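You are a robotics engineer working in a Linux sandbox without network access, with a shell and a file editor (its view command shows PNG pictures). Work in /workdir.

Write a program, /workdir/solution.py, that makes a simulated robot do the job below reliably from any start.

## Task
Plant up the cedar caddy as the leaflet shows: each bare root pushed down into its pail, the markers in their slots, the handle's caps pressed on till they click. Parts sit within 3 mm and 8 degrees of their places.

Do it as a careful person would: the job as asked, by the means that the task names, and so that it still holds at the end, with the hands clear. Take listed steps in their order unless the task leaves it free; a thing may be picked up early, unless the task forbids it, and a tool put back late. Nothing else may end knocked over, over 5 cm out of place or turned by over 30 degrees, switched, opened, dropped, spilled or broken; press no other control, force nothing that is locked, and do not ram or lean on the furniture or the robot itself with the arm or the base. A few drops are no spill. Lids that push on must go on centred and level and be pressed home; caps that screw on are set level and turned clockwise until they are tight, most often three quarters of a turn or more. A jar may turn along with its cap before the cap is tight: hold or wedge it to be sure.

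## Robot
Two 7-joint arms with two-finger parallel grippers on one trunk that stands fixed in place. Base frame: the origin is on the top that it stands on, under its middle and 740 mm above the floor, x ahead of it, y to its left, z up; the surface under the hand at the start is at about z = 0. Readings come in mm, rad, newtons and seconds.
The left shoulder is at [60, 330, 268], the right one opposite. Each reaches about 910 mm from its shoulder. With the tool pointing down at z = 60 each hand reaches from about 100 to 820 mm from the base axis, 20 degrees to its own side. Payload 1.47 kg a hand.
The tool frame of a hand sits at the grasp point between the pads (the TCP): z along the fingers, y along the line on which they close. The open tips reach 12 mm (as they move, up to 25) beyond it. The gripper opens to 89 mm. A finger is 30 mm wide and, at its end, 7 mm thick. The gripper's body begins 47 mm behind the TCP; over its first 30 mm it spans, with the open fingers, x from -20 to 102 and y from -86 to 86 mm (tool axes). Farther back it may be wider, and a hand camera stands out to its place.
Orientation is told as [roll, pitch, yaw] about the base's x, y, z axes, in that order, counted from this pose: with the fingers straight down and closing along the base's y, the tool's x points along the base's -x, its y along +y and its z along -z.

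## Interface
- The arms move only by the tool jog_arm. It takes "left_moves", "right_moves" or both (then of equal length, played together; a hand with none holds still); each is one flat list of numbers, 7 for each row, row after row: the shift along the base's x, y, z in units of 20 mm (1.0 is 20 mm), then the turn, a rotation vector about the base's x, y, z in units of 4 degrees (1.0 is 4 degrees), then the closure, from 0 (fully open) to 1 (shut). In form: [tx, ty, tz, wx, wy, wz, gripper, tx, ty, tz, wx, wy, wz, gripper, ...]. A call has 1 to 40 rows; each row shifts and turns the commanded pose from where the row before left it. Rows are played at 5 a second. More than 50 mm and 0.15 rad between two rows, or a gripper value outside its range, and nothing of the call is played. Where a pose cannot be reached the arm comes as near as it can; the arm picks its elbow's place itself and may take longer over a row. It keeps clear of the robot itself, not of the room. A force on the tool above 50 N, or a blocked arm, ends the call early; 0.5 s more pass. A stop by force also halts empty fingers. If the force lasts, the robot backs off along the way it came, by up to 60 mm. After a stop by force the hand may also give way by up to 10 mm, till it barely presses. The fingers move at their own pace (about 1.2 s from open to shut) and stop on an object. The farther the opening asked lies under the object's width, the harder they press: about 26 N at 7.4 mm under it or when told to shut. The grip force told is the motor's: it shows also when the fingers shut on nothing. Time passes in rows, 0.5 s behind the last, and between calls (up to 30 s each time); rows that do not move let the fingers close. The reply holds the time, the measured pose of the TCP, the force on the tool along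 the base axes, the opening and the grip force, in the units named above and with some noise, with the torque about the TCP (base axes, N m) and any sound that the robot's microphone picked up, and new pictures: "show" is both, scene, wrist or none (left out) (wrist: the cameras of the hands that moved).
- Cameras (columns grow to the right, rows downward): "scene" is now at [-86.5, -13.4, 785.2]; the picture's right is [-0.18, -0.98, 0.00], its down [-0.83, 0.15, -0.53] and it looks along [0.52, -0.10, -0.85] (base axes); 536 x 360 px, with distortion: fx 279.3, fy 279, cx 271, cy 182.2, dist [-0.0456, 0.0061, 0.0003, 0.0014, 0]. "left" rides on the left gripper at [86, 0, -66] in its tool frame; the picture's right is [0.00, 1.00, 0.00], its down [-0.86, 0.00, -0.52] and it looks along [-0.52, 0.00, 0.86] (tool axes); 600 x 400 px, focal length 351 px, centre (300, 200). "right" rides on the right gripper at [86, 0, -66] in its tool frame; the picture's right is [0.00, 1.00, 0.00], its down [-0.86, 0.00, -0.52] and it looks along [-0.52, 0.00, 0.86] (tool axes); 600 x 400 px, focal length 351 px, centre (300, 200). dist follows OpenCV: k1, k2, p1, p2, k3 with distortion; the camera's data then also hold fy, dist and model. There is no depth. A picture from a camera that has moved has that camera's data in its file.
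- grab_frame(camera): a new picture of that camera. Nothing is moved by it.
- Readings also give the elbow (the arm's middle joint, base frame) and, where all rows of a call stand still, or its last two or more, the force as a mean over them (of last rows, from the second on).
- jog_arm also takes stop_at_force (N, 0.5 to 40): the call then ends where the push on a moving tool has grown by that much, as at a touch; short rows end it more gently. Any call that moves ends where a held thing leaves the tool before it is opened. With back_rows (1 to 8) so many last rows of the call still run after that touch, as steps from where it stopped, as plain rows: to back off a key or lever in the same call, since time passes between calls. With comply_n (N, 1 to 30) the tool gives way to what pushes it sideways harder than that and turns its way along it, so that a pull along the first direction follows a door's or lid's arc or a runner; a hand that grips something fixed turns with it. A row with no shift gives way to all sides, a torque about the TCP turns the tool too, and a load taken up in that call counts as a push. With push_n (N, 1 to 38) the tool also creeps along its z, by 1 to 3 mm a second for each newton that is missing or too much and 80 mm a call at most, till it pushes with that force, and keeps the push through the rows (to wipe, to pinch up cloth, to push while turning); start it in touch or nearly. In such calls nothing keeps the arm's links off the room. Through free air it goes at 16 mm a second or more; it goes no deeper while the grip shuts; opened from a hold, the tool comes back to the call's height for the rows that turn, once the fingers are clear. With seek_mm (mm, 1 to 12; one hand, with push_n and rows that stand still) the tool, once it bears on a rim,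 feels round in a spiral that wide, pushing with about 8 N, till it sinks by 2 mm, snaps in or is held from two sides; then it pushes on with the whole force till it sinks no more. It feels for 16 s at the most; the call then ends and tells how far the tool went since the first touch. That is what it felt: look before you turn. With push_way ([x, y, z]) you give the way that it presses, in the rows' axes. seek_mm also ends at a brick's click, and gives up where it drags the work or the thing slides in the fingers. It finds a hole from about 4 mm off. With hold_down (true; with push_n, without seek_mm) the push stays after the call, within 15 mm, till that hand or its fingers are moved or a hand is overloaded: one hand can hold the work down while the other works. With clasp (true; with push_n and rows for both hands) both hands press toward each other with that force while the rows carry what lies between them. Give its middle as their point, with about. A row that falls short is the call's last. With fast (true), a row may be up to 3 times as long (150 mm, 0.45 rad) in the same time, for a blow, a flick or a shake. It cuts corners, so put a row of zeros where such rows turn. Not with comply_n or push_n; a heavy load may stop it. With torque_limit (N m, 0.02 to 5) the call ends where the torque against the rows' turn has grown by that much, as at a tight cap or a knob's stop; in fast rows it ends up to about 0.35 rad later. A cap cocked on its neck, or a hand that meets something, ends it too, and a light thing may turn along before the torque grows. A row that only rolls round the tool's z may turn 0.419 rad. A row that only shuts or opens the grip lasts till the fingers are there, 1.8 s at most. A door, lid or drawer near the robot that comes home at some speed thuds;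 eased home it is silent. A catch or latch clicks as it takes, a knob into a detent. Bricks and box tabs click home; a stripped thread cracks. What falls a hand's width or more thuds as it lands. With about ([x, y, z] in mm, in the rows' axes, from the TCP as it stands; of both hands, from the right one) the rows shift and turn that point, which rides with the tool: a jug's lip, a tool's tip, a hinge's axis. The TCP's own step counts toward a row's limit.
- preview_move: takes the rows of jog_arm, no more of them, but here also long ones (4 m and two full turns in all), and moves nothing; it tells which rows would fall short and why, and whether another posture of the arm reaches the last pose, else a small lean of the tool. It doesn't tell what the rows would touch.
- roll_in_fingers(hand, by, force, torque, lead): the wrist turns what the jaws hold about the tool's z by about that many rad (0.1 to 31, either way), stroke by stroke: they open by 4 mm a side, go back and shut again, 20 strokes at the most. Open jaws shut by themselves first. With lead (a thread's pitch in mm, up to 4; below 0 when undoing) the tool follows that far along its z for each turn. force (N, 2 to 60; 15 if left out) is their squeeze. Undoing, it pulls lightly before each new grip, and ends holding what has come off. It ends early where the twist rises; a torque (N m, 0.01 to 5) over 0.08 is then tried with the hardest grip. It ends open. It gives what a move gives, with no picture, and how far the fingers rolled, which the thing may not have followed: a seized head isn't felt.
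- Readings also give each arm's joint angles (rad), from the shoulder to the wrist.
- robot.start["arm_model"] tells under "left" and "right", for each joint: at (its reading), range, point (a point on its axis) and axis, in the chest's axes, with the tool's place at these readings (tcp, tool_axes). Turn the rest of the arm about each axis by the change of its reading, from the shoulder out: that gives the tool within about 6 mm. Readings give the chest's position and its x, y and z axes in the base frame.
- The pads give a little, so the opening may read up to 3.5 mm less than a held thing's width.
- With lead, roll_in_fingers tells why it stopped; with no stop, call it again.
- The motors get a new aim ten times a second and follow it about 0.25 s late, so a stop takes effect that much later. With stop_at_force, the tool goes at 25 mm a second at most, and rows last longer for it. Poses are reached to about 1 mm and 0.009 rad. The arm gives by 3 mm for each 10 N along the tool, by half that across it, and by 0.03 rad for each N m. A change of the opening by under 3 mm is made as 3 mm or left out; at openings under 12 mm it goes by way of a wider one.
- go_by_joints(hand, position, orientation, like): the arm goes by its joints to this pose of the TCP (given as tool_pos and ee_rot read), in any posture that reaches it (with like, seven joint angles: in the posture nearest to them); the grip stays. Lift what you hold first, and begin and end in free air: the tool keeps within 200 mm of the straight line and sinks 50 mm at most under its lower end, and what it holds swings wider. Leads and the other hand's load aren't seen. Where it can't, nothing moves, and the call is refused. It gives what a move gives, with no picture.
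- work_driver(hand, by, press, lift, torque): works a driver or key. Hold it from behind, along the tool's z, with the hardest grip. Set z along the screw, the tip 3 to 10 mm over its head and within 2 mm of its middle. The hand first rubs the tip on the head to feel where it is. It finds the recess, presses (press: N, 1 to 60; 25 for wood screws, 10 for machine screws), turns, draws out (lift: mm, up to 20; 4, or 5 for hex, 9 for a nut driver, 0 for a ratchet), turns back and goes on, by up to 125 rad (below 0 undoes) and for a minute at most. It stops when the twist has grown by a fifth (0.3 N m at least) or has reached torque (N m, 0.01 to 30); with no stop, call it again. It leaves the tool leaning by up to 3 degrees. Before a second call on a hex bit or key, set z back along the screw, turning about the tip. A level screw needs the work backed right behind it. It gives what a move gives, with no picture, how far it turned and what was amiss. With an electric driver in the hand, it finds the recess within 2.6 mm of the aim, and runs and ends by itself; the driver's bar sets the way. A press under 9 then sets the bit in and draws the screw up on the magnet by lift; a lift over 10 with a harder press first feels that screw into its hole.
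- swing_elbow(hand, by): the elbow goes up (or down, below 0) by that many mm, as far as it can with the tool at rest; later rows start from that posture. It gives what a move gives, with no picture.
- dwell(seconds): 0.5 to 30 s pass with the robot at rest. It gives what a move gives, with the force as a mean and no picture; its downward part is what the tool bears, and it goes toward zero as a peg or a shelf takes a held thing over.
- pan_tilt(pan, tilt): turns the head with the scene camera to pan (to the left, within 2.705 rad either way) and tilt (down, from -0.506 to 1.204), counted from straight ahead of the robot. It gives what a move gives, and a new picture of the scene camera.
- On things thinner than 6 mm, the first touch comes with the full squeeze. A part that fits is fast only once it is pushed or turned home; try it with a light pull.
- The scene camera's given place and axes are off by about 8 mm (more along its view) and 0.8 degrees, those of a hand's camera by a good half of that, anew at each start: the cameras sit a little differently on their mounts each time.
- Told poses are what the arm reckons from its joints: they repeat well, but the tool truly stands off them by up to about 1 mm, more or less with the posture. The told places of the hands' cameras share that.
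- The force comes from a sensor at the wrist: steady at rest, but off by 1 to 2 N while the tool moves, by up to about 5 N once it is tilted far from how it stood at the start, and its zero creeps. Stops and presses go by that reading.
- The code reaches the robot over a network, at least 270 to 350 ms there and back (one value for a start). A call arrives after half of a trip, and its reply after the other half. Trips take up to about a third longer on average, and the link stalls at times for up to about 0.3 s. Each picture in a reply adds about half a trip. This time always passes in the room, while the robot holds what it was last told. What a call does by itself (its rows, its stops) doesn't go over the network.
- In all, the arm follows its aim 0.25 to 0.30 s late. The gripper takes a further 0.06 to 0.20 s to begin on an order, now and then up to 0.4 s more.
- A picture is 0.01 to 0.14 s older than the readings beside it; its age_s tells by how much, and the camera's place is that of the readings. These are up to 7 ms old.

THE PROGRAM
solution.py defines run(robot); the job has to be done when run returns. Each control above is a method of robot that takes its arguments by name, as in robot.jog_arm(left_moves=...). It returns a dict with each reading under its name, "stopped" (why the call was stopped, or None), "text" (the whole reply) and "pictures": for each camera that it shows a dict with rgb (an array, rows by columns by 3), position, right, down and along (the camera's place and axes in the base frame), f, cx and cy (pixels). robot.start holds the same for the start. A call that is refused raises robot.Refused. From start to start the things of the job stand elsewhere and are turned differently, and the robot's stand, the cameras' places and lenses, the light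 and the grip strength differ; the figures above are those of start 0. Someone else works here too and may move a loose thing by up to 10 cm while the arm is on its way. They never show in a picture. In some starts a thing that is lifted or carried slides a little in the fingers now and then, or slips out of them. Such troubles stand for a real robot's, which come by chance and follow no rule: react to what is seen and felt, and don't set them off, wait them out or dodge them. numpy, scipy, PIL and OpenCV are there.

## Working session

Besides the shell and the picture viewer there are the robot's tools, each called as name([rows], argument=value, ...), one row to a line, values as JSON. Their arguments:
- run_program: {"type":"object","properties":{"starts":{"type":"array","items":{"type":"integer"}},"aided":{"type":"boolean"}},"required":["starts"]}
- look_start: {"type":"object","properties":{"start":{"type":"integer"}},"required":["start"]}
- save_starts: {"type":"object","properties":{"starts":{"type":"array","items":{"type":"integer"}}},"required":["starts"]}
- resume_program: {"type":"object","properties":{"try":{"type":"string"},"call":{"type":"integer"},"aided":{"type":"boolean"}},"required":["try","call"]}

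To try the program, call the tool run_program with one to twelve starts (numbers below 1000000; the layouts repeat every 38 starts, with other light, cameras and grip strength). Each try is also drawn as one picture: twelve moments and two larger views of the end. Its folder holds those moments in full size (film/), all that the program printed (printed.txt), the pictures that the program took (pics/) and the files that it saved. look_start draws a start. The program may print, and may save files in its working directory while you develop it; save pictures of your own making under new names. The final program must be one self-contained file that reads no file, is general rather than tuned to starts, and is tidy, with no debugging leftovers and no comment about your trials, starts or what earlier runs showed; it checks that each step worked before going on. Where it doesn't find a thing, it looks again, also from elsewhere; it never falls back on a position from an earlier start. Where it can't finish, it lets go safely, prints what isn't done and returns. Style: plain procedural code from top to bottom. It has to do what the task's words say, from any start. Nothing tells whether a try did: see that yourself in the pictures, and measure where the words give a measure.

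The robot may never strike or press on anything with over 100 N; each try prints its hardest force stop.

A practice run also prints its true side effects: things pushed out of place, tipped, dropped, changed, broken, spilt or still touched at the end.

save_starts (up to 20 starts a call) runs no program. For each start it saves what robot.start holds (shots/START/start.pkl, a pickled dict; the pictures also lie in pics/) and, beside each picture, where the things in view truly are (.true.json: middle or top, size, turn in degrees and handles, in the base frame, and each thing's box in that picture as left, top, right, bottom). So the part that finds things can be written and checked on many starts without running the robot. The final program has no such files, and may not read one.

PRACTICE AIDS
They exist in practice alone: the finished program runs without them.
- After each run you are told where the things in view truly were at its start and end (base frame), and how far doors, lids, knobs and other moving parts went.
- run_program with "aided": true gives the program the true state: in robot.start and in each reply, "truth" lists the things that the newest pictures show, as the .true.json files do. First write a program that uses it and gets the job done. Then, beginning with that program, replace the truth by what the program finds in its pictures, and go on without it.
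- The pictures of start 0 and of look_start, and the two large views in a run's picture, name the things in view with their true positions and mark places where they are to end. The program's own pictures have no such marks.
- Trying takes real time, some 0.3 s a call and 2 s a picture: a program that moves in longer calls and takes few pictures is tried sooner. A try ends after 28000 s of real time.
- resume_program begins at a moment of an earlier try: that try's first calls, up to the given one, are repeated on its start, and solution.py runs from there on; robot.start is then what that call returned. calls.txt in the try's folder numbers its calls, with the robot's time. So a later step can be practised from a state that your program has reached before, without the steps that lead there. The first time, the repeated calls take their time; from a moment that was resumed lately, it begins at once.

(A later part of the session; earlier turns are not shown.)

```bash
cd /workdir && cat src/e_fit.py src/f_plan.py
```

```text
# ---------------------------------------------------------------- fitting the parts' shapes

# A turned shape has a profile of (height, radius), a flat one a clockwise polygon (x, y; upright: x, z) and a thickness.
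# Circles are (x, height, radius, the side they are seen from).
PAIL = {"profile": [(-42.5, 0), (-42.5, 21.7), (7.5, 27.0), (7.5, 0)], "circles": [(0, 0, 4.6, 1)]}
CAP = {"profile": [(-11, 0), (-11, 11), (5, 11), (8, 9.6), (10, 6.5), (11, 0)], "circles": [(0, -11, 4.1, -1)]}
ROOT = {"profile": [(0, 0), (0, 2.6), (3, 3.2), (11, 3.1), (14, 2.4), (20, 2.4), (20.01, 6.2), (23, 5.7), (25, 4.6)], "circles": []}
PEG = {"profile": [(-27, 0), (-27, 4), (-1, 4), (0, 3.2), (0, 0)], "circles": [(0, 0, 3.2, 1)]}
MARKER = {"polygon": [(-20, 12), (20, 12), (20, -12), (6, -12), (6, -45), (3, -50), (-3, -50), (-6, -45), (-6, -12), (-20, -12)],
          "thick": 3, "upright": True, "circles": []}
FINGERTIP = {"polygon": [(-15.5, 0), (15.5, 0), (15.5, -14), (-15.5, -14)], "thick": 7, "upright": True, "circles": []}
BAR = {"polygon": [(-312, 11), (12, 11), (12, -11), (-312, -11)], "thick": 14, "circles": [(x, 7, 4.5, 1) for x in (-300, 0)]}
BAR_ON_PEG = {"polygon": [(-70, 11), (12, 11), (12, -11), (-70, -11)], "thick": 14, "profile": [(7, 4), (18, 4), (19, 3.2), (19, 0)],
              "circles": [(0, 19, 3.2, 1)]}
CROWN = 37.2


def edges(pic):
    """How clearly an edge runs across each pixel, as xx, xy and yy parts: sharp, and spread out."""
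    if "edges" not in pic:
        smooth, mean = cv2.GaussianBlur(pic["rgb"], (0, 0), 0.7), cv2.GaussianBlur(pic["rgb"], (0, 0), 1.5) + 12
        mix = np.float32([[0.33, 1.5, 0], [0.33, -1.5, -1.5], [0.33, 0, 1.5]])
        dy, dx = [(slope / mean) @ mix for slope in np.gradient(smooth, axis=(0, 1))]
        parts = np.stack([(dx * dx).sum(2), (dx * dy).sum(2), (dy * dy).sum(2)], 2)
        parts *= (pic["free"] / (cv2.GaussianBlur(parts[..., 0] + parts[..., 2], (0, 0), 2.0) + 0.04 ** 2))[..., None]
        pic["edges"] = parts, cv2.GaussianBlur(parts, (0, 0), 1.8)
    return pic["edges"]


def outline(pic, shape, at, axes):
    """Short pieces of the shape's outline that this picture shows: their middles in its own axes, and their runs in pixels."""
    eye, around = (pic["at"] - at) @ axes, ring(1.0, count=40)
    lines = [(x, 0, z) + radius * around[np.arange(41) % 40] for x, z, radius, side in shape["circles"] if side * unit(eye - (x, 0, z))[2] > 0.15]
    corners, order = np.array(shape.get("polygon", []), float), [0, 2, 1] if "upright" in shape else [0, 1, 2]
    for a, b in zip(corners, np.roll(corners, -1, 0)):
        top = np.copysign(shape["thick"] / 2, eye[order[2]])
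        for z in (top, -top) if (a[1] - b[1], b[0] - a[0]) @ (eye[order[:2]] - a) > 0 else (top,):
            lines.append(np.linspace((*a, z), (*b, z), 2 + int(np.linalg.norm(b - a) / 3))[:, order])
    ends = [np.stack([line[:-1], line[1:]], 1) for line in lines]
    if "profile" in shape:
        corners = np.array(shape["profile"], float)
        profile = np.concatenate([np.linspace(a, b, 1 + int(abs(b[0] - a[0]) / 2.5), False) for a, b in zip(corners, corners[1:])] + [corners[-1:]])
        nodes = profile[:, :1, None] * UP + profile[:, 1:, None] * around
        beside = np.roll(nodes, -1, 1)
        front = (np.cross(beside[1:] - nodes[:-1], nodes[1:] - beside[:-1]) * (eye - nodes[1:])).sum(2) > 0
        ends += [np.stack([nodes[:-1], nodes[1:]], 2)[front != np.roll(front, 1, 1)], np.stack([nodes, beside], 2)[1:-1][front[1:] != front[:-1]]]
    ends = np.concatenate(ends)
    shown = visible(pic, at + ends.mean(1) @ axes.T) | (np.arange(len(ends)) == 0)
    return ends[shown].mean(1), np.diff(project(pic, at + ends[shown] @ axes.T), axis=1)[:, 0]


def match(pic, shape, at, axes, places, turned, spread=0):
    """For many poses near one pose: the outline's length that lies on edges, and its whole length in view."""
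    points, runs = outline(pic, shape, at, axes)
    pixels = project(pic, places[:, None] + points @ turned.transpose(0, 2, 1))
    xx, xy, yy = sample(edges(pic)[spread], pixels, cv2.BORDER_CONSTANT).transpose(2, 0, 1)
    across = xx * runs[:, 1] ** 2 - 2 * xy * runs[:, 0] * runs[:, 1] + yy * runs[:, 0] ** 2
    return np.sqrt(np.maximum(across, 0)).sum(1) / 1.4, np.linalg.norm(runs, axis=1).sum() + 5


def climb(score, start, spread, rounds=12, count=200):
    """A random search that narrows round its best tries; score(mean, tries, round) rates them all at once."""
    random, mean, cover = np.random.default_rng(1), np.array(start, float), np.diag(np.square(spread))
    for turn in range(rounds):
        tries = np.vstack([mean, random.multivariate_normal(mean, cover, count)])
        values = score(mean, tries, turn)
        best = tries[np.argsort(-values)[:count // 10]]
        cover = 0.3 * cover + 0.7 * (best - (mean + best.mean(0)) / 2).T @ (best - (mean + best.mean(0)) / 2) / len(best)
        mean = best.mean(0)
    return mean, values.max()


def tilted(axes, tilts):
    """These axes, turned about themselves by rotation vectors in degrees."""
    return axes @ rotation(np.radians(tilts))


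def fit_pose(pics, shape, at, axes, spread_mm, spread_deg, rounds=12, count=200):
    """Place and axes at which a shape's outline best lies on the edges of all pictures, and how well."""
    def score(mean, tries, turn):
        found = [match(pic, shape, mean[:3], tilted(axes, mean[3:]), tries[:, :3], tilted(axes, tries[:, 3:]), turn < 3) for pic in pics]
        return sum(on_edges for on_edges, _ in found) / sum(length for _, length in found)

    best, value = climb(score, [*at, 0, 0, 0], [*(spread_mm * np.ones(3)), *(spread_deg * np.ones(3))], rounds, count)
    return best[:3], tilted(axes, best[3:]), value


def fit_shape(pics, shape, at, axis, spread_mm, spread_deg, rounds=12, count=200):
    """The same for a turned shape, which has only one axis that matters."""
    at, axes, value = fit_pose(pics, shape, at, swing(UP, axis), spread_mm, np.array([spread_deg, spread_deg, 0]), rounds, count)
    return at, axes[:, 2], value


def direction(azimuth, tilt):
    azimuth, tilt = np.radians([azimuth, tilt])
    return np.array([np.cos(azimuth) * np.sin(tilt), np.sin(azimuth) * np.sin(tilt), np.cos(tilt)])


def nearest_blobs(pics, colour, at, least):
    """In each picture the patch of this colour that lies nearest to a place, and the middle that they agree on."""
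    seen = []
    for pic in pics:
        near = [blob for blob in blobs(pic, colour, at[2]) if blob["area"] > least and np.linalg.norm(blob["at"] - at) < 32]
        if near:
            seen.append((pic, max(near, key=lambda blob: blob["area"])))
    if len(seen) < 2:
        return seen, None
    middle, miss = triangulate([pic for pic, _ in seen], [blob["pixel"] for _, blob in seen])
    return seen, middle if miss < 7 else None


def pail_tint(pics, hole, axis):
    """The colour of those parts of the inner and outer wall that face a camera and are not overexposed."""
    outward, values = ring(1.0, swing(UP, axis)), []
    for pic in pics:
        facing_camera = outward @ unit(pic["at"] - hole)
        points = np.concatenate([(hole + 4 * axis + 25.6 * outward)[facing_camera < -0.2], hole + 7.5 * axis + 26.2 * outward,
                                 (hole - 6 * axis + 25.5 * outward)[facing_camera > 0.3]])
        pixels = project(pic, points)
        values += list(sample(tints(pic), pixels)[visible(pic, points)[:len(points)] & (sample(pic["rgb"], pixels)[:, :2].min(1) < 235)])
    return np.median(values, 0) if len(values) > 10 else np.zeros(2)


def fit_pail(pics, at):
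    """The mouth of the hole in the soil, the pail's axis and its colour."""
    fits = [fit_shape(pics, PAIL, at * (1, 1, 0) + z * UP, UP, 3, 7) for z in (43, 51)]
    if max(fit[2] for fit in fits) < 0.7:
        middle = at * (1, 1, 0) + (ground(at) + 24.5) * UP
        axes = [direction(azimuth, 84) for azimuth in range(0, 360, 30)]
        rough = sorted((fit_shape(pics, PAIL, middle + 17.5 * axis, axis, 4, 8, 7, 100) for axis in axes), key=lambda fit: -fit[2])
        fits += [fit_shape(pics, PAIL, hole, axis, 2, 5) for hole, axis, _ in rough[:3]] + [fit_shape(pics, PAIL, middle - 17 * UP, -UP, 4, 4)]
    hole, axis, clear = fit_shape(pics, PAIL, *max(fits, key=lambda fit: fit[2])[:2], 1, 5)
    seen = pail_tint(pics, hole, axis)
    colour = min(PAIL_TINTS, key=lambda name: np.linalg.norm(seen - PAIL_TINTS[name]))
    return {"kind": "pail", "colour": colour, "at": hole, "axis": axis, "clear": clear} if clear > 0.55 else None


def fit_cap(pics, at):
    """The cap's middle and its axis, from the bore to the dome."""
    seen, middle = nearest_blobs(pics, "cap", at, 100)
    if middle is None:
        return None
    pics = [pic for pic, _ in seen]
    axes = [UP] + [direction(azimuth, tilt) for azimuth in range(0, 360, 30) for tilt in (35, 90, 125)] + [-UP]
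    rough = sorted((fit_shape(pics, CAP, middle, axis, 1, 5, 4, 60) for axis in axes), key=lambda fit: -fit[2])
    fits = [fit_shape(pics, CAP, place, axis, 1, 6) for place, axis, _ in rough[:4]] + [fit_shape(pics, CAP, middle, UP, 1.5, 0.01)]
    middle, axis, clear = max(fits, key=lambda fit: fit[2] + 0.03 * (fit[1][2] > 0.9999))
    return {"kind": "cap", "colour": "cap", "at": middle, "axis": axis, "clear": clear} if clear > 0.55 else None


def upright_axes(axis, across):
    """Axes with z along a part's axis and y as near as may be to a line across it."""
    x = unit(np.cross(across, axis))
    return np.array([x, np.cross(axis, x), axis]).T


def fit_marker(pics, at):
    """The middle of the head, the marker's axes, and its colour beside the print."""
    at, axes, clear = fit_pose(pics, MARKER, at, upright_axes(UP, caddy_axes()[:, 0]), 2, 2)
    face = at + np.array([(x, 0, z) for x in (-17, -13, 13, 17) for z in (0, 3, 6, 9)]) @ axes.T
    seen = np.median(np.concatenate([sample(tints(pic), project(pic, face)) for pic in pics]), 0)
    colour = min(MARKER_TINTS, key=lambda name: np.linalg.norm(seen - MARKER_TINTS[name]))
    DEBUG("left", " marker fit", caddy_local(at), axes[:, 2], clear, seen)
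    return {"kind": "marker", "colour": colour, "at": at, "axis": axes[:, 2], "axes": axes, "clear": clear} if clear > 0.6 else None


def repainted(pic, white):
    """The same view with only a pale shape on a dark ground."""
    plain = {name: pic[name] for name in ("hand", "free", "at", "axes", "f", "middle")}
    return dict(plain, rgb=np.repeat(100 + 100 * white[..., None], 3, 2).astype(np.float32))


def fit_fallen_marker(pics, at, colour):
    """The same for a marker that lies or leans: first by the patch of its paint, then by its edges."""
    seen, middle = nearest_blobs(pics, colour + " paint", at, 350)
    if middle is None:
        return None
    shapes, pics = [repainted(pic, blob["mask"]) for pic, blob in seen], [pic for pic, _ in seen]
    starts = [upright_axes(direction(azimuth, tilt), UP) for azimuth in range(0, 360, 20) for tilt in (90, 60, 115)]
    rough = sorted((fit_pose(shapes, MARKER, middle + 9 * axes[:, 2], axes, 2, np.array([8, 6, 20]), 5, 80) for axes in starts), key=lambda fit: -fit[2])
    fits = [fit_pose(shapes, MARKER, at, axes, 1.5, np.array([5, 4, 12])) for at, axes, _ in rough[:5]]
    at, axes, clear = max((fit_pose(pics, MARKER, at, axes, 1, 3) for at, axes, _ in sorted(fits, key=lambda fit: -fit[2])[:3]), key=lambda fit: fit[2])
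    axes = upright_axes(axes[:, 2], axes[:, 1] * np.sign(axes[2, 1]))
    DEBUG("left", " fallen marker", at, axes[:, 2], axes[:, 1], [fit[2] for fit in fits], clear)
    return {"kind": "marker", "colour": colour, "at": at, "axis": axes[:, 2], "axes": axes, "clear": clear} if clear > 0.55 else None


def masked(pic, colour):
    if colour not in pic:
        pic[colour] = cv2.GaussianBlur(coloured(pic, colour), (0, 0), 1.0)
    return pic[colour]


def rosette_match(pic, colour, middle, axes, middles, turned, spread):
    """Rates poses of a rosette: root and collar by their edges, the collar by its colour, the crown as a flat bowl."""
    def share(name, points):
        return sample(masked(pic, name), project(pic, middles[:, None] + points @ turned.transpose(0, 2, 1))).mean(1)

    on_edges, length = match(pic, ROOT, middle - CROWN * axes[:, 2], axes, middles - CROWN * turned[:, :, 2], turned, spread)
    hidden = share(colour, np.linspace(2 - CROWN, 16 - CROWN, 6)[:, None] * UP)
    inside = share(colour, np.concatenate([ring(14, count=12), ring(7, count=6) - 7 * UP, ring(5, count=4) + 4 * UP]))
    outside = share(colour, np.concatenate([ring(15, count=10) - 13 * UP, ring(14, count=10) + 11 * UP]))
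    return on_edges / length * (1 - hidden) + 0.25 * share("collar", (22 - CROWN) * UP + ring(3.5, count=8)) + inside - outside


def fit_root(pics, colour, middle, axis, spread_mm, penalty, rounds=12, count=200):
    """The middle of the crown and the axis from root to crown; penalty(middles, axes) keeps them within reason."""
    axes = swing(UP, axis)

    def score(mean, tries, turn):
        turned, now = tilted(axes, tries[:, 3:]), tilted(axes, mean[3:])
        values = [rosette_match(pic, colour, mean[:3], now, tries[:, :3], turned, turn < 3) for pic in pics]
        return np.mean(values, 0) - penalty(tries[:, :3], turned[:, :, 2])

    best, value = climb(score, [*middle, 0, 0, 0], [spread_mm] * 3 + [8, 8, 0], rounds, count)
    return best[:3], tilted(axes, best[3:])[:, 2], value


def fit_rosette(pics, at, colour):
    """The middle of the crown, the axis from the root to there, and points of the crown at its widest."""
    seen, centre = nearest_blobs(pics, colour, at, 200)
    if centre is None or not 5 < centre[2] < 95:
        return None

    def lying(middles, axes):
        tips = middles - CROWN * axes
        under = np.array([ground((tips + far * axes) * (1, 1, 0) + centre[2] * UP) for far in (0, 9)])
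        afloat = tips[:, 2] - np.clip(tips[:, 2], under[0] + 1.5, under.max(0) + 4.5)
        return (np.linalg.norm(middles - centre - 1.5 * axes, axis=1) / 9) ** 2 + (afloat / 6) ** 2

    middle, axis, clear, pics = centre, UP, 1.0, [pic for pic, _ in seen]
    if centre[2] - ground(centre) < 27:
        axes = [direction(azimuth, 69) for azimuth in range(0, 360, 20)]
        rough = sorted((fit_root(pics, colour, centre + 1.5 * axis, axis, 1.2, lying, 4, 80) for axis in axes), key=lambda fit: -fit[2])
        best = max((fit_root(pics, colour, *fit[:2], 1.2, lying) for fit in rough[:3]), key=lambda fit: fit[2])
        DEBUG("right", " lying?", best, np.linalg.norm(on_caddy(STAND_HOLES) + 17 * UP - centre, axis=1).min())
        if np.linalg.norm(on_caddy(STAND_HOLES) + 17 * UP - centre, axis=1).min() > 6 or best[2] > 1.2:
            middle, axis, clear = best
    tip = middle - CROWN * axis
    disc = np.concatenate([plane_grid(tip + h * axis, 27, 0.5, swing(UP, axis)).reshape(-1, 3) for h in (CROWN - 1, CROWN + 1, CROWN + 3)])
    disc = disc[np.linalg.norm(np.cross(disc - tip, axis), axis=1) < (27 if axis[2] > 0.9 else 23)]
    shares = [sample(blob["mask"].astype(np.float32), project(pic, disc[None]))[0] for pic, blob in seen]
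    leaves = disc[np.min(shares, 0) > 0.5]
    if clear < 0.85 or len(leaves) < 500:
        return None
    return {"kind": "rosette", "colour": colour, "at": middle, "axis": axis, "clear": clear, "leaves": leaves}


# ---------------------------------------------------------------- keeping the hand clear

# Fixed things in the caddy's frame: middle x, y, half length, half width, rounding, top.
BOARD = (0, 0, 165, 400, 0, MAT_Z - 4)
WALL_X = 320.0
ASIDE = 45.0
STAND = (10, -267.5, 85, 82.5, 0, 36)
FIXTURES = ([BOARD, STAND, (0, 0, 50, 158, 0, DECK_Z - 3), (110, 238.5, 12, 133.5, 0, 22)]
            + [column for side in (-1, 1) for column in (
                (0, 152 * side, 50, 6, 0, 48), (10, 150 * side, 14, 8, 0, 132), (10, 150 * side, 0, 0, 5, 159),
                (46, 154 * side, 13, 13, 0, 16), (-46, 154 * side, 13, 13, 0, 16), (-115, 90 * side, 20, 5, 0, 16))])


def box(x, y, z, step):
    """Points on the faces of a box, given by its three spans."""
    ticks = [np.linspace(a, b, 2 + int(abs(b - a) / step)) for a, b in (x, y, z)]
    points = np.stack(np.meshgrid(*ticks, indexing="ij"), -1).reshape(-1, 3)
    return points[np.any([np.isin(points[:, i], span) for i, span in enumerate((x, y, z))], 0)]


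def hand_points(gap):
    """Points on the outside of the hand, in the tool's axes."""
    tip, half = tip_reach(gap), gap / 2
    knuckle = np.linspace([0, half + 13, tip - 41], [0, 52.4 + 0.38 * gap, -31 - 0.35 * gap], 7)
    finger = np.concatenate([box((-16, 16), (half, half + 7), (tip - 42, tip), 8), box((-9, 9), (half + 7, half + 13), (tip - 42, tip - 8), 9)]
                            + [knuckle + (x, 0, -up) for x in (-14, 0, 14) for up in (0, 14)])
    bracket = np.linspace([76, 0, -80], [36, 0, -108], 6)
    return np.concatenate([finger, finger * (1, -1, 1), box((-22, 22), (-52, 52), (-60, -45), 11), box((-30, 30), (-52, 52), (-80, -62), 11),
                           box((-38, 38), (-52, 52), (-180, -85), 14), box((-57, -34), (-16, 16), (-117, -81), 8),
                           box((76, 108), (-14, 14), (-96, -60), 9), bracket + (0, 12, 0), bracket - (0, 12, 0)])


def grip_points(grip):
    shut = hand_points(grip["shut"])
    return np.concatenate([hand_points(grip["open"]), shut[shut[:, 2] > 10]])


def columns_of(thing):
    """A loose or placed part as upright columns: middle x, y, half length, half width, rounding, top, turn."""
    at, axis = thing["at"], thing["axis"]
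    if thing["kind"] == "bar":
        way = thing["ends"][1] - thing["ends"][0]
        rough = 0 if "clear" in thing else 1
        return [(*thing["ends"].mean(0)[:2], 162, 12 + 3 * rough, 0, thing["ends"][:, 2].max() + 10 * rough, np.arctan2(way[1], way[0]))]
    if thing["kind"] == "marker" and axis[2] < 0.95:
        return [(*(at + h * axis)[:2], 0, 0, radius, (at + h * axis)[2] + 3, 0) for h, radius in ((0, 23), (-25, 8), (-42, 8))]
    if thing["kind"] == "marker":
        return [(*at[:2], 2, 20, 0, at[2] + 12, state["caddy"][2])]
    rough = 0 if "clear" in thing else 4
    if thing["kind"] == "pail":
        return [(*(at + h * axis)[:2], 0, 0, radius + rough, (at + h * axis)[2] + radius * np.linalg.norm(axis[:2]), 0)
                for h, radius in ((7.5, 27.5), (-40, 22))]
    if thing["kind"] == "rosette":
        return [(*at[:2], 0, 0, 22 + rough, at[2] + 10 + 12 * np.linalg.norm(axis[:2]) + 2 * rough, 0), (*(at - 28 * axis)[:2], 0, 0, 10, 18, 0)]
    return [(*at[:2], 0, 0, 12 + rough, at[2] + 12 + rough, 0)]


def obstacles(near, without=None, within=190):
    """The columns round a place, but for those of one part."""
    columns = [(*on_caddy((x, y, 0))[:2], *rest, state["caddy"][2]) for x, y, *rest in FIXTURES]
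    columns += [(*shoulder, 0, 0, radius, top, 0) for shoulder in SHOULDER.values() for radius, top in ((63, 15), (48, 400))]
    columns += [(*MAST, 0, 0, radius, top, 0) for radius, top in ((55, 45), (32, 400))]
    for thing in state["things"] + state["placed"]:
        if without is None or thing["kind"] != without["kind"] or np.linalg.norm(thing["at"] - without["at"]) > 20:
            columns += columns_of(thing)
    columns = np.array(columns, np.float32)
    return columns[distances(np.float32([[near[0], near[1], 0]]), columns)[0] < within]


def distances(points, columns):
    x, y, half_x, half_y, rounding, top, turn = columns.T
    dx, dy = points[:, :1] - x, points[:, 1:2] - y
    u, v = np.abs(dx * np.cos(turn) + dy * np.sin(turn)) - half_x, np.abs(dy * np.cos(turn) - dx * np.sin(turn)) - half_y
    aside, above = np.hypot(np.maximum(u, 0), np.maximum(v, 0)) + np.minimum(np.maximum(u, v), 0) - rounding, points[:, 2:] - top
    return np.hypot(np.maximum(aside, 0), np.maximum(above, 0)) + np.minimum(np.maximum(aside, above), 0)


def clearance(points, columns):
    """The least distance to the columns, the table and the leaflet; the surfaces that parts rest on count as 4 mm lower."""
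    x, y, z = caddy_local(points).T
    leaflet = np.max([0.584 * z - 0.812 * (x - 173), np.abs(y) - 214, z - 272], 0)
    low = points[z < max(190, z.min() + 1)].astype(np.float32)
    return float(min(distances(low, columns).min(), z.min() + 4, leaflet.min()))


def tool_poses(hand, grip, at, axis, columns, turns=range(0, 360, 10), way=None, closing=None):
    """The poses at which a grip has its part at this place and axis, with their costs, the best first.

    A grip gives the part's point and axis in the tool's axes, and the openings before and after closing.
    Turns about the axis count from the given line of closing, or else from the pose that leans least.
    """
    base = swing(FINGERS_DOWN @ grip["axis"], axis) @ FINGERS_DOWN
    now, wanted = np.cross(axis, (base[:, 2], -UP) if closing is None else (base[:, 1], closing))
    if min(np.linalg.norm(now), np.linalg.norm(wanted)) > 0.02:
        base = rotation(np.arctan2(np.cross(now, wanted) @ axis, now @ wanted) * axis) @ base
    points = grip_points(grip)
    options = []
    for turn in turns:
        R = rotation(np.radians(turn) * axis) @ base
        p = at - R @ grip["point"]
        wrist, slant = np.degrees(polar(hand, p, R)[3]), angle(R[:, 2], -UP)
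        back = -R[:, 2] if way is None else way
        spans = [stretch(hand, p + far * back, R) for far in (0, 62)]
        if 12 < wrist < 348 and slant < 56 and caddy_local(p - 360 * R[:, 2])[0] < WALL_X and max(spans) < LONGEST:
            room = clearance(p + points @ R.T, columns)
            if room > 1.5:
                room = min(room, *(clearance(p + far * back + points @ R.T, columns) for far in (20, 45)))
            cost = 40 / max(min(room, 14), 0.1) + slant / 20 + (abs(wrist - 180) / 130) ** 2
            cost += max(165 - min(spans), 0) / 3 + max(max(spans) - 590, 0) / 10
            cost += 25 * sum(np.linalg.norm(p - q) < 6 and np.linalg.norm(rotvec(R @ Q.T)) < 0.2 for q, Q in state["failed"])
            if room > 1.5:
                options.append({"p": p, "R": R, "room": room, "cost": cost + grip["cost"], "grip": grip, "back": back})
    return sorted(options, key=lambda option: option["cost"])


def first_reachable(hand, options, tries=12, alike=1000):
    """The cheapest of the options that the arm can go to; those like a failed one are passed over."""
    failed = []
    for option in sorted(options, key=lambda option: option["cost"]):
        p, R = option["p"], option["R"]
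        if len(failed) < tries and all(np.linalg.norm(rotvec(R @ Q.T)) > 0.3 or np.linalg.norm(p - q) > alike for q, Q in failed):
            if reachable(hand, [(p + 60 * option["back"], R), (p, R)]):
                return option
            failed.append((p, R))
    return None


def leaning_grip(lean, depth, shut, wide, beyond=0.0, across=0.0, cost=0.0):
    """The pads meet the part at this depth behind the tips and this far across them; its point lies beyond, on its axis."""
    axis = rotation([0, np.radians(lean), 0]) @ -UP
    return {"axis": axis, "point": np.array([across, 0, tip_reach(shut) - depth]) - beyond * axis, "shut": shut, "open": wide,
            "lean": lean, "cost": cost}


def cheapest(options):
    return min((option["cost"] for option in options), default=np.inf)


def paired(picks, places):
    """The ways to take a part, each with the cost of the best way to its place in that grip, or else of setting it aside."""
    return [dict(pick, cost=pick["cost"] + min(cheapest(places), ASIDE)) for pick in picks]
```

```bash
cd /workdir && cat src/g_look.py src/g_with.py
```

```text
# ---------------------------------------------------------------- looking round

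class GiveUp(Exception):
    pass


def survey_places(hand, again):
    """Camera places (x, y, z, yaw, pitch) from which a hand sees its half of the table."""
    side = 1 if hand == "left" else -1
    x, y, _ = state["caddy"]
    if again:
        return [(x + 150, y + 400 * side, 360, 180 + 20 * side, 20), (x + 170, y + 150 * side, 380, 180, 28),
                (x - 20, y + 440 * side, 360, 180, 20), (330, 480 * side, 380, 180 + 25 * side, 0), (310, 200 * side, 370, 180 - 30 * side, 5),
                (280, -30 * side, 370, 180, 5)]
    return [(x + 90, y + 370 * side, 400, 180, 25), (x + 120, y + 170 * side, 400, 180, 25),
            (400, 420 * side, 390, 180, 0), (330, 90 * side, 390, 180 - 25 * side, 10)]


def note_things(pics):
    """Lists the loose parts that the pictures show; of each kind only as many as are still wanted, the surest."""
    def wanted(kind, count):
        return count - sum(thing["kind"] == kind for thing in state["placed"])

    state["things"] = [thing for thing in state["things"] if thing["kind"] == "marker"]
    missing = wanted("marker", 4) - len(state["things"])
    sightings = {kind: lambda pic, sight=sight: [seen for seen in sight(pic) if not ruled_out(seen)]
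                 for kind, sight in SIGHT.items()}
    state["things"] += [thing for thing in gather(pics, sightings["marker"]) if thing["colour"]][:missing] if missing > 0 else []
    state["things"] += gather(pics, sightings["pail"])[:wanted("pail", 4)]
    rosettes = gather(pics, sightings["rosette"])
    for colour in ROSETTES:
        if not any(thing["colour"] == colour and thing["kind"] == "rosette" for thing in state["placed"]):
            state["things"] += [thing for thing in rosettes if thing["colour"] == colour][:1]
    state["things"] += gather(pics, sightings["cap"])[:wanted("cap", 2)]
    bar = sight_bar(pics) if wanted("bar", 1) else None
    state["things"] += [bar] if bar else []


def ruled_out(seen):
    return any(seen["kind"] == kind and np.linalg.norm(seen["at"][:2] - at[:2]) < 20 for kind, at in state["not_there"])


def survey(again=False):
    pics = []
    for hand in sorted(HANDS, key=lambda hand: abs(pose(hand)[0][1])):
        park(other(hand))
        pics += [view_from(hand, place, yaw, pitch) for *place, yaw, pitch in survey_places(hand, again)]
    state["views"] = pics + (state["views"] if again else [])
    note_things(state["views"])


def calibration_views(hand):
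    """Pictures of the caddy from all round."""
    pics, middle = [], on_caddy((0, 0, DECK_Z))
    bearing = np.degrees(polar(hand, middle, FINGERS_DOWN)[0])
    for wrist, pitch, height, along, across in ((180, 22, 360, 0.15, 0), (270, 22, 270, 0.15, 0), (320, 10, 290, 0.35, 0.1),
                                                (90, 22, 270, 0.15, 0), (40, 10, 290, 0.35, -0.1)):
        place = middle + height * (UP + facing(bearing + wrist)[:, :2] @ (along, across))
        pics.append(view_from(hand, place, bearing + wrist, pitch))
    return pics + [view_from(hand, middle + (40, aside, 270), 180, 22) for aside in (110, -110)]


def find_caddy():
    """Finds the caddy and fits both hand cameras' mountings on it; keeps their pictures of the table."""
    state["views"] = []
    for hand in ("right", "left"):
        park(other(hand))
        for attempt, place in enumerate(((400, -60, 480), (430, -220, 470), (430, 120, 470), (520, -60, 480))):
            if attempt or state["caddy"] is None:
                state["fix"][hand] = np.zeros(7)
                state["caddy"] = search_caddy(view_from(hand, place, 200 if hand == "right" else 160, 25))
            if state["caddy"] is not None:
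                pics = calibration_views(hand)
                if calibrate(hand, pics):
                    break
        else:
            raise GiveUp("the caddy was not found")
        learn_grey(hand, pics)
        state["views"] += pics[:1] + pics[-2:] + [view_from(hand, place, yaw, pitch) for *place, yaw, pitch in survey_places(hand, False)]


def close_view(hand, target, further, aside):
    """A picture of a place from the far side, from where the hand stays off the robot's own body."""
    y = target[1] + 290 * aside
    least = max([x + np.sqrt(max(radius ** 2 - (y - middle) ** 2, 0)) for x, middle, radius in ((60, 330, 225), (60, -330, 225), (0, 0, 185))])
    x = min(max(target[0] + 15, least + 80) + further, state["caddy"][0] + 310)
    return view_from(hand, (x, y, 305), 180, np.clip(26 - np.degrees(np.arctan2(x - target[0], 290)), -8, 18))


def look_closely(hand, thing):
    """Measures a loose part from three sides; follows it if it has been moved. None if it is not there."""
    at, kind = thing["at"], thing["kind"]
    for _ in range(3):
        places = ((110, 0.35), (150, 0), (110, -0.35)) if kind == "marker" else ((0, 0.4), (100, 0), (0, -0.4))
        places += ((0, 0.3), (0, -0.3)) * (kind == "marker" and thing["colour"] is not None)
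        pics = [close_view(hand, at, further, aside) for further, aside in places]
        seen = [found for found in gather(pics, SIGHT[kind]) if np.linalg.norm(found["at"] - at) < 130 and found["weight"] > 0.4
                and found["colour"] in (None, thing["colour"]) and not is_another(found, thing)]
        for found in sorted(seen, key=lambda found: np.linalg.norm(found["at"] - at) - 200 * (found["colour"] is None))[:5]:
            fit = FIT[kind](pics, found)
            if fit and (kind != "marker" or thing["colour"] in (None, fit["colour"])):
                break
        else:
            return None
        thing.update(fit)
        if np.linalg.norm(fit["at"][:2] - at[:2]) < 45:
            add_neighbours(pics, thing)
            return thing
        at = fit["at"]
    return None


def is_another(seen, thing):
    return any(known is not thing and known["kind"] == seen["kind"] and np.linalg.norm(known["at"][:2] - seen["at"][:2]) < 20
               for known in state["things"])


def add_neighbours(pics, thing, within=110):
    """Measures the listed parts that stand near this one, so that the hand can pass them closely."""
    for near in state["things"]:
        if near is not thing and near["kind"] in ("pail", "rosette", "cap") and np.linalg.norm(near["at"] - thing["at"]) < within:
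            fit = FIT[near["kind"]](pics, near)
            if fit and np.linalg.norm(fit["at"][:2] - near["at"][:2]) < 20:
                near.update(fit)


def next_thing(kind, colour=None):
    """A loose part of this kind from the list; where there is none, the table is looked over again."""
    for look in range(4):
        for thing in state["things"]:
            if thing["kind"] == kind and colour in (None, thing["colour"]):
                return thing
        if look == 2:
            state["not_there"] = []
            note_things(state["views"])
        elif look < 2:
            survey(again=look == 1)
    raise GiveUp(f"no more {colour + ' ' if colour else ''}{kind} was found")


def forget(thing, missed=False):
    """Takes a part off the list; a place where one was only thought to be is not tried again."""
    state["things"] = [known for known in state["things"] if known is not thing]
    if missed and "clear" not in thing:
        state["not_there"].append((thing["kind"], thing["at"]))


def choose_grip(thing, plan):
    """Measures a part and plans its grip, with the handier hand unless the other does much better. No grip if it is gone or hemmed in."""
    distance = {hand: np.linalg.norm(thing["at"][:2] - SHOULDER[hand]) for hand in HANDS}
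    usual = {"pail": "left", "marker": "left", "rosette": "right"}.get(thing["kind"])
    first = min(HANDS, key=lambda hand: distance[hand] - 250 * (hand == usual and distance[hand] < 620))
    for hand in (first, other(first)):
        park(other(hand))
        if not (measure_bar if thing["kind"] == "bar" else look_closely)(hand, thing) and hand == first:
            forget(thing, True)
            DEBUG(hand, "not there", thing["kind"], thing["at"])
            return hand, None
        options = plan(hand, thing)
        yields = hand == first and "hemmed in" not in thing and cheapest(options) > 35 and cheapest(plan(other(hand), thing)) < cheapest(options) - 15
        pick = None if yields else first_reachable(hand, options, 20, 25 if thing["kind"] == "bar" else 1000)
        DEBUG(hand, thing["kind"], thing["colour"], thing["at"], thing["axis"], thing["clear"], len(options),
              pick and (pick["room"], pick["cost"], pick["grip"]["lean"], pick["grip"]["shut"], pick["grip"]["open"]))
        if pick:
            state["picks"][hand] = pick
            return hand, pick
        if not yields and not plan(other(hand), thing):
            break
    thing["hemmed in"] = thing.get("hemmed in", 0) + 1
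    if thing["hemmed in"] > 2:
        raise GiveUp(f"there is no room to take a {thing['kind']}")
    forget(thing)
    state["things"].append(thing)
    return hand, None


def still_there(hand, thing):
    """A last look before the fingers go down."""
    pic = take_picture(hand)
    if thing["kind"] == "rosette":
        leaves = thing["leaves"][::7]
        DEBUG(hand, "there", sample(masked(pic, thing["colour"]), project(pic, leaves))[visible(pic, leaves)].mean())
        return (sample(masked(pic, thing["colour"]), project(pic, leaves)) > 0.4).sum() >= 0.7 * visible(pic, leaves).sum()
    shape = {"pail": PAIL, "cap": CAP, "bar": BAR, "marker": MARKER}[thing["kind"]]
    place, _, clear = fit_pose([pic], shape, thing["at"], thing["axes"] if "axes" in thing else swing(UP, thing["axis"]), 1, 0.2, 6, 80)
    DEBUG(hand, "there", clear, place - thing["at"])
    return clear > 0.4 and np.linalg.norm(np.cross(place - thing["at"], unit(place - pic["at"]))) < 3.5


def reach_for(hand, option, thing, limit=6):
    """Brings the open fingers round a part; False if it has been moved or something is in the way."""
    p, R, back = option["p"], option["R"], option["back"]
    set_gap(hand, option["grip"]["open"], still=0)
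    if not travel(hand, p + 62 * back, R) or not play(hand, [(p + 50 * back, R), (p + 45 * back, R)], still=2):
        state["failed"] += [(p, R)] * 4
        return False
    error = p + 45 * back - pose(hand)[0]
    if still_there(hand, thing):
        if lower(hand, p + error, R, limit) or np.linalg.norm(pose(hand)[0] - p) < 3.5:
            return True
        state["failed"].append((p, R))
    DEBUG(hand, "not reached", pose(hand)[0] - p)
    play(hand, [(p + 62 * back, R)])
    return False


SIGHT = {"pail": sight_pails, "rosette": sight_rosettes, "cap": sight_caps, "marker": sight_markers}
FIT = {"pail": lambda pics, seen: fit_pail(pics, seen["at"]), "cap": lambda pics, seen: fit_cap(pics, seen["at"]),
       "rosette": lambda pics, seen: fit_rosette(pics, seen["at"], seen["colour"]),
       "marker": lambda pics, seen: fit_fallen_marker(pics, seen["at"], seen["colour"]) if seen["colour"] else fit_marker(pics, seen["at"])}


def look_round():
    find_caddy()
    state["things"] = [{"kind": "marker", "colour": None, "at": on_caddy(place), "axis": UP} for place in RACK_PLACES]
    note_things(state["views"])
    if len(state["things"]) < 15:
        survey(again=True)
    DEBUG("left", state["caddy"], [(t["kind"][:3], t["colour"], t["at"][:2].round(), t.get("weight", 0)) for t in state["things"][4:]])


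# ---------------------------------------------------------------- with a part in the hand

def squeeze(hand):
    """The fingers' mean force, once what they hold has come to rest."""
    forces = []
    for _ in range(9):
        if len(forces) < 3:
            forces = forces + [reading(hand, "finger_force")] if play(hand, [], still=1) else []
    return np.mean(forces or [0.0])


def holding(hand, least):
    return reading(hand, "finger_gap") > least and (reading(hand, "finger_force") > 1.1 or squeeze(hand) > 0.5)


def in_tool(pic, hand):
    """The picture with its camera placed in a hand's tool axes, for measuring what that hand holds."""
    p, R = pose(hand)
    return dict(pic, at=(pic["at"] - p) @ R, axes=R.T @ pic["axes"])


def silhouette(pic, empty):
    """Pale where a picture differs from one of the same view with nothing in it."""
    change = np.log(cv2.GaussianBlur(pic["rgb"], (0, 0), 0.6) + 10) - np.log(cv2.GaussianBlur(empty["rgb"], (0, 0), 0.6) + 10)
    change = np.linalg.norm(change - np.median(change[::5, ::5], (0, 1)), axis=2)
    return repainted(pic, np.tanh(np.maximum(change - 0.06, 0) / 0.7))


def show_held(hand):
    """Silhouettes of the held part from three sides, taken by the other hand's camera and set right on the fingertips."""
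    viewer, side = other(hand), 1 if hand == "right" else -1
    station, looking = np.array([330.0, -90.0 * side, 330.0]), facing(-90 * side, -50)
    yaws = [180 - 55 * side, 180 + 5 * side, 180 + 65 * side]
    if not travel(hand, station + 80 * UP, facing(yaws[0])):
        return []
    travel(viewer, station + (0, 200 * side, -36) - looking @ CAMERA_AT, looking, height=330, still=2)
    empty, pics, turns = take_picture(viewer), [], []
    for yaw in yaws:
        travel(hand, station, facing(yaw), still=2)
        pics.append(in_tool(take_picture(viewer), hand))
        turns.append(pose(hand)[1])
    park(viewer)
    gap = reading(hand, "finger_gap")
    tips = np.array([[0, y * (gap / 2 + 3.5), tip_reach(gap)] for y in (-1, 1)])

    def score(mean, tries, turn):
        return sum(match(pic, FINGERTIP, tip + mean @ R, np.eye(3), tip + tries @ R, np.eye(3)[None], turn < 3)[0]
                   for pic, R in zip(pics, turns) for tip in tips) * (1 - (np.linalg.norm(tries, axis=1) / 14) ** 2)

    offset = climb(score, np.zeros(3), (1.5, 1, 1.5))[0]
    DEBUG(hand, " arms' offset", offset)
    return [dict(silhouette(pic, empty), at=pic["at"] - offset @ R) for pic, R in zip(pics, turns)]


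def measure_held(hand, grip, shape, below=0.0):
    """The grip as it really is, or None; the shape's origin lies so far below the grip's point."""
    pics, fits = show_held(hand), []
    if not pics or not holding(hand, grip["shut"] / 3):
        return None
    for pivot in (0, 12, -12, 26, -26):
        axis = rotation([0, np.radians(pivot), 0]) @ grip["axis"]
        fits.append(fit_pose(pics, shape, grip["point"] - below * axis, upright_axes(axis, (0, 1, 0)), 2.5, np.array([5, 5, 0]), 10, 150))
    origin, axes, clear = fit_pose(pics, shape, *max(fits, key=lambda fit: fit[2])[:2], 0.8, np.array([3, 3, 0]))
    DEBUG(hand, "held", origin + below * axes[:, 2], axes[:, 2], "was", grip["point"], grip["axis"], [fit[2] for fit in fits], clear)
    return dict(grip, point=origin + below * axes[:, 2], axis=axes[:, 2]) if clear > 0.3 else None


def slid(hand, before, grip):
    """By how many pixels the held part has moved in the hand since its own camera took an earlier picture."""
    now = in_tool(take_picture(hand), hand)
    x, y = project(now, grip["point"]).astype(int)
    patches = [edges(pic)[0][y - 35 - more:y + 35 + more, x - 45 - more:x + 45 + more] for pic, more in ((now, 25), (before, 0))]
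    score = cv2.matchTemplate(*patches, cv2.TM_CCOEFF_NORMED)
    return np.linalg.norm(np.subtract(np.unravel_index(score.argmax(), score.shape), 25))


def in_sight(p, R, target, columns):
    """Whether the camera of a hand at this pose sees a target."""
    x, y, z = way = unit((target - p) @ R - CAMERA_AT)
    eye, depth = p + R @ CAMERA_AT, way @ CAMERA_ALONG
    line = target + np.arange(25, np.linalg.norm(eye - target), 6)[:, None] * unit(eye - target)
    return abs(y) < 0.7 * depth and abs(x * CAMERA_ALONG[2] - z * CAMERA_ALONG[0]) < 0.48 * depth and distances(line, columns).min() > 5


def side_views(hand, p, R, grip, target, hanging):
    """Three pictures of a target under the held part, from beside a pose and with the hand turned about as there."""
    pitch = np.arcsin(R[2, 0])
    Q = R @ rotation([0, np.clip(pitch, -0.45, 0.15) - pitch, 0])
    aside, behind = unit(Q[:, 1] * (1, 1, 0)), unit(Q[:, 0] * (1, 1, 0))
    points = np.vstack([hand_points(grip["shut"]), grip["point"] - hanging * grip["axis"]]) @ Q.T
    columns = obstacles(target)
    for up in (45, 60, 80, 105):
        middle = p + up * UP + (up - 40) * behind * (Q[2, 0] < -0.3)
        free = {far: clearance(middle + far * aside + points, columns) > 8 and stretch(hand, middle + far * aside, Q) < LONGEST + 6
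                for far in range(-60, 61, 10)}
        usable = [far for far in free if all(free[on] for on in free if 0 <= on * np.sign(far) <= abs(far))
                  and in_sight(middle + far * aside, Q, target, columns)]
        if len(usable) >= 7:
            break
    usable, pics = sorted(sorted(usable if len(usable) > 3 else [-30, 0, 30], key=abs)[:9]), []
    if not travel(hand, within_reach(hand, middle, Q), Q):
        return []
    for far in (usable[0], usable[-1], usable[len(usable) // 2]):
        play(hand, [(middle + far * aside, Q)], step=25, still=2)
        pics.append(dict(take_picture(hand), tool=pose(hand)))
    play(hand, [(middle, Q), (p + up * UP, R)], step=25)
    DEBUG(hand, " side views", up, usable[0], usable[-1])
    return pics


def seek(hand, seat_z, inside, rim, push):
    """Comes down on an opening and, where it meets the rim, feels its way in; gives how far above its seat the hand has stayed."""
    p, R = state["aim"][hand]
    lower(hand, p * (1, 1, 0) + (seat_z - 2) * UP, R, 3)
    above = pose(hand)[0][2] - seat_z
    DEBUG(hand, " touch", above)
    if above <= inside:
        push_down(hand, seat_z - 3, push, 1.0)
    elif above < rim:
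        play(hand, [], still=4, push_n=push, seek_mm=4, push_way=[0.0, 0.0, -1.0])
        DEBUG(hand, " sought", pose(hand)[0][2] - seat_z)
    return pose(hand)[0][2] - seat_z


def let_go(hand, gap, way=UP):
    set_gap(hand, gap, still=5)
    state["picks"].pop(hand, None)
    state["aim"][hand] = pose(hand)
    play(hand, [(pose(hand)[0] + far * way, pose(hand)[1]) for far in (5, 12, 25, 55)], step=15)


def put_back(hand):
    """Lets go of a held part where it was taken, or else low over a free spot."""
    if holding(hand, 1):
        state["aim"][hand] = pose(hand)
        shift(hand, 50 * UP, step=10)
        pick = state["picks"].get(hand) or {"p": free_spots(1)[0] + 40 * UP, "R": facing(180), "back": UP}
        if travel(hand, pick["p"] + 70 * UP, pick["R"]):
            lower(hand, pick["p"], pick["R"], 3)
            let_go(hand, reading(hand, "finger_gap") + 12, pick["back"])


def free_spots(count):
    """Places on the board that lie well clear of everything, the best first."""
    spots = on_caddy([(x, y, MAT_Z) for x in range(-130, 131, 10) for y in range(-360, 361, 10)])
    room = distances(spots + 5 * UP, obstacles(spots[0], within=2000)[1:]).min(1)
    cost = np.linalg.norm(spots - (330, 0, 0), axis=1) / 25 - np.minimum(room, 75)
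    chosen = []
    for spot in spots[np.argsort(cost)]:
        if len(chosen) < count and all(np.linalg.norm(spot - known) > 70 for known in chosen):
            chosen.append(spot)
    return chosen


def put_down(hand, grip, height, tilt=0.0):
    """Sets the held part on a free spot, its axis at this tilt and the grip's point so high; gives the place, or None.

    A lying part is turned so that there is room to take it aslant from its top.
    """
    lying, aslant, options = 0 < tilt < 180, leaning_grip(40, 5, 33, 56), []
    for spot in free_spots(5):
        columns = obstacles(spot)
        for axis in (direction(azimuth, tilt) for azimuth in (range(0, 360, 30) if lying else (0,))):
            again = cheapest(tool_poses(hand, aslant, spot + 22 * UP, axis, columns, (0,))) if lying else 0
            options += [dict(option, spot=spot, cost=option["cost"] + 1.5 * drop + min(again, 60)) for drop in (0, 3, 6, 9) for option in tool_poses(
                hand, grip, spot + (height + drop) * UP, axis, columns, (0,) if lying else range(0, 360, 30), UP)]
    place = first_reachable(hand, options, 12, 25)
    if not place or not travel(hand, place["p"] + 30 * UP, place["R"]):
        return None
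    lower(hand, place["p"], place["R"], 2.5)
    let_go(hand, reading(hand, "finger_gap") + 16)
    DEBUG(hand, "put down", place["spot"], place["room"], place["cost"])
    return place["spot"] + height * UP


def set_aside(hand, grip, thing, height, tilt=0.0):
    """Puts the held part down, so that it can be taken anew."""
    forget(thing)
    at = put_down(hand, grip, height, tilt)
    if at is None:
        raise GiveUp(f"there is no room to put a {thing['kind']} down")
    state["things"].insert(0, dict(thing, at=at, axis=UP))


def press_on(hand, top, without, sink, most, step):
    """Presses a part down with the shut fingertips; gives the height of its top under that force."""
    options = [option for lean in (0, 12, -12) for option in
               tool_poses(hand, leaning_grip(lean, 0, 0, 0, cost=abs(lean) / 3), top, UP, obstacles(top, without), way=UP)]
    option = first_reachable(hand, options)
    if not option:
        raise GiveUp("there is no room to press a part home")
    p, R = option["p"], option["R"]
    set_gap(hand, 0)
    if not travel(hand, p + (sink + 25) * UP, R):
        state["failed"] += [(p, R)] * 4
        return np.inf
    settle(hand, p + (sink + 6) * UP, R, tolerance=0.8)
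    lower(hand, state["aim"][hand][0] - (sink + 3) * UP, R, 2.5)
    shift(hand, 2 * UP)
    load = push_down(hand, p[2] - 4, most, step)
    height = top[2] + pose(hand)[0][2] - p[2]
    DEBUG(hand, "pressed", height - top[2], load, option["room"], state["heard"][-30:])
    shift(hand, 40 * UP, step=10)
    return height
```

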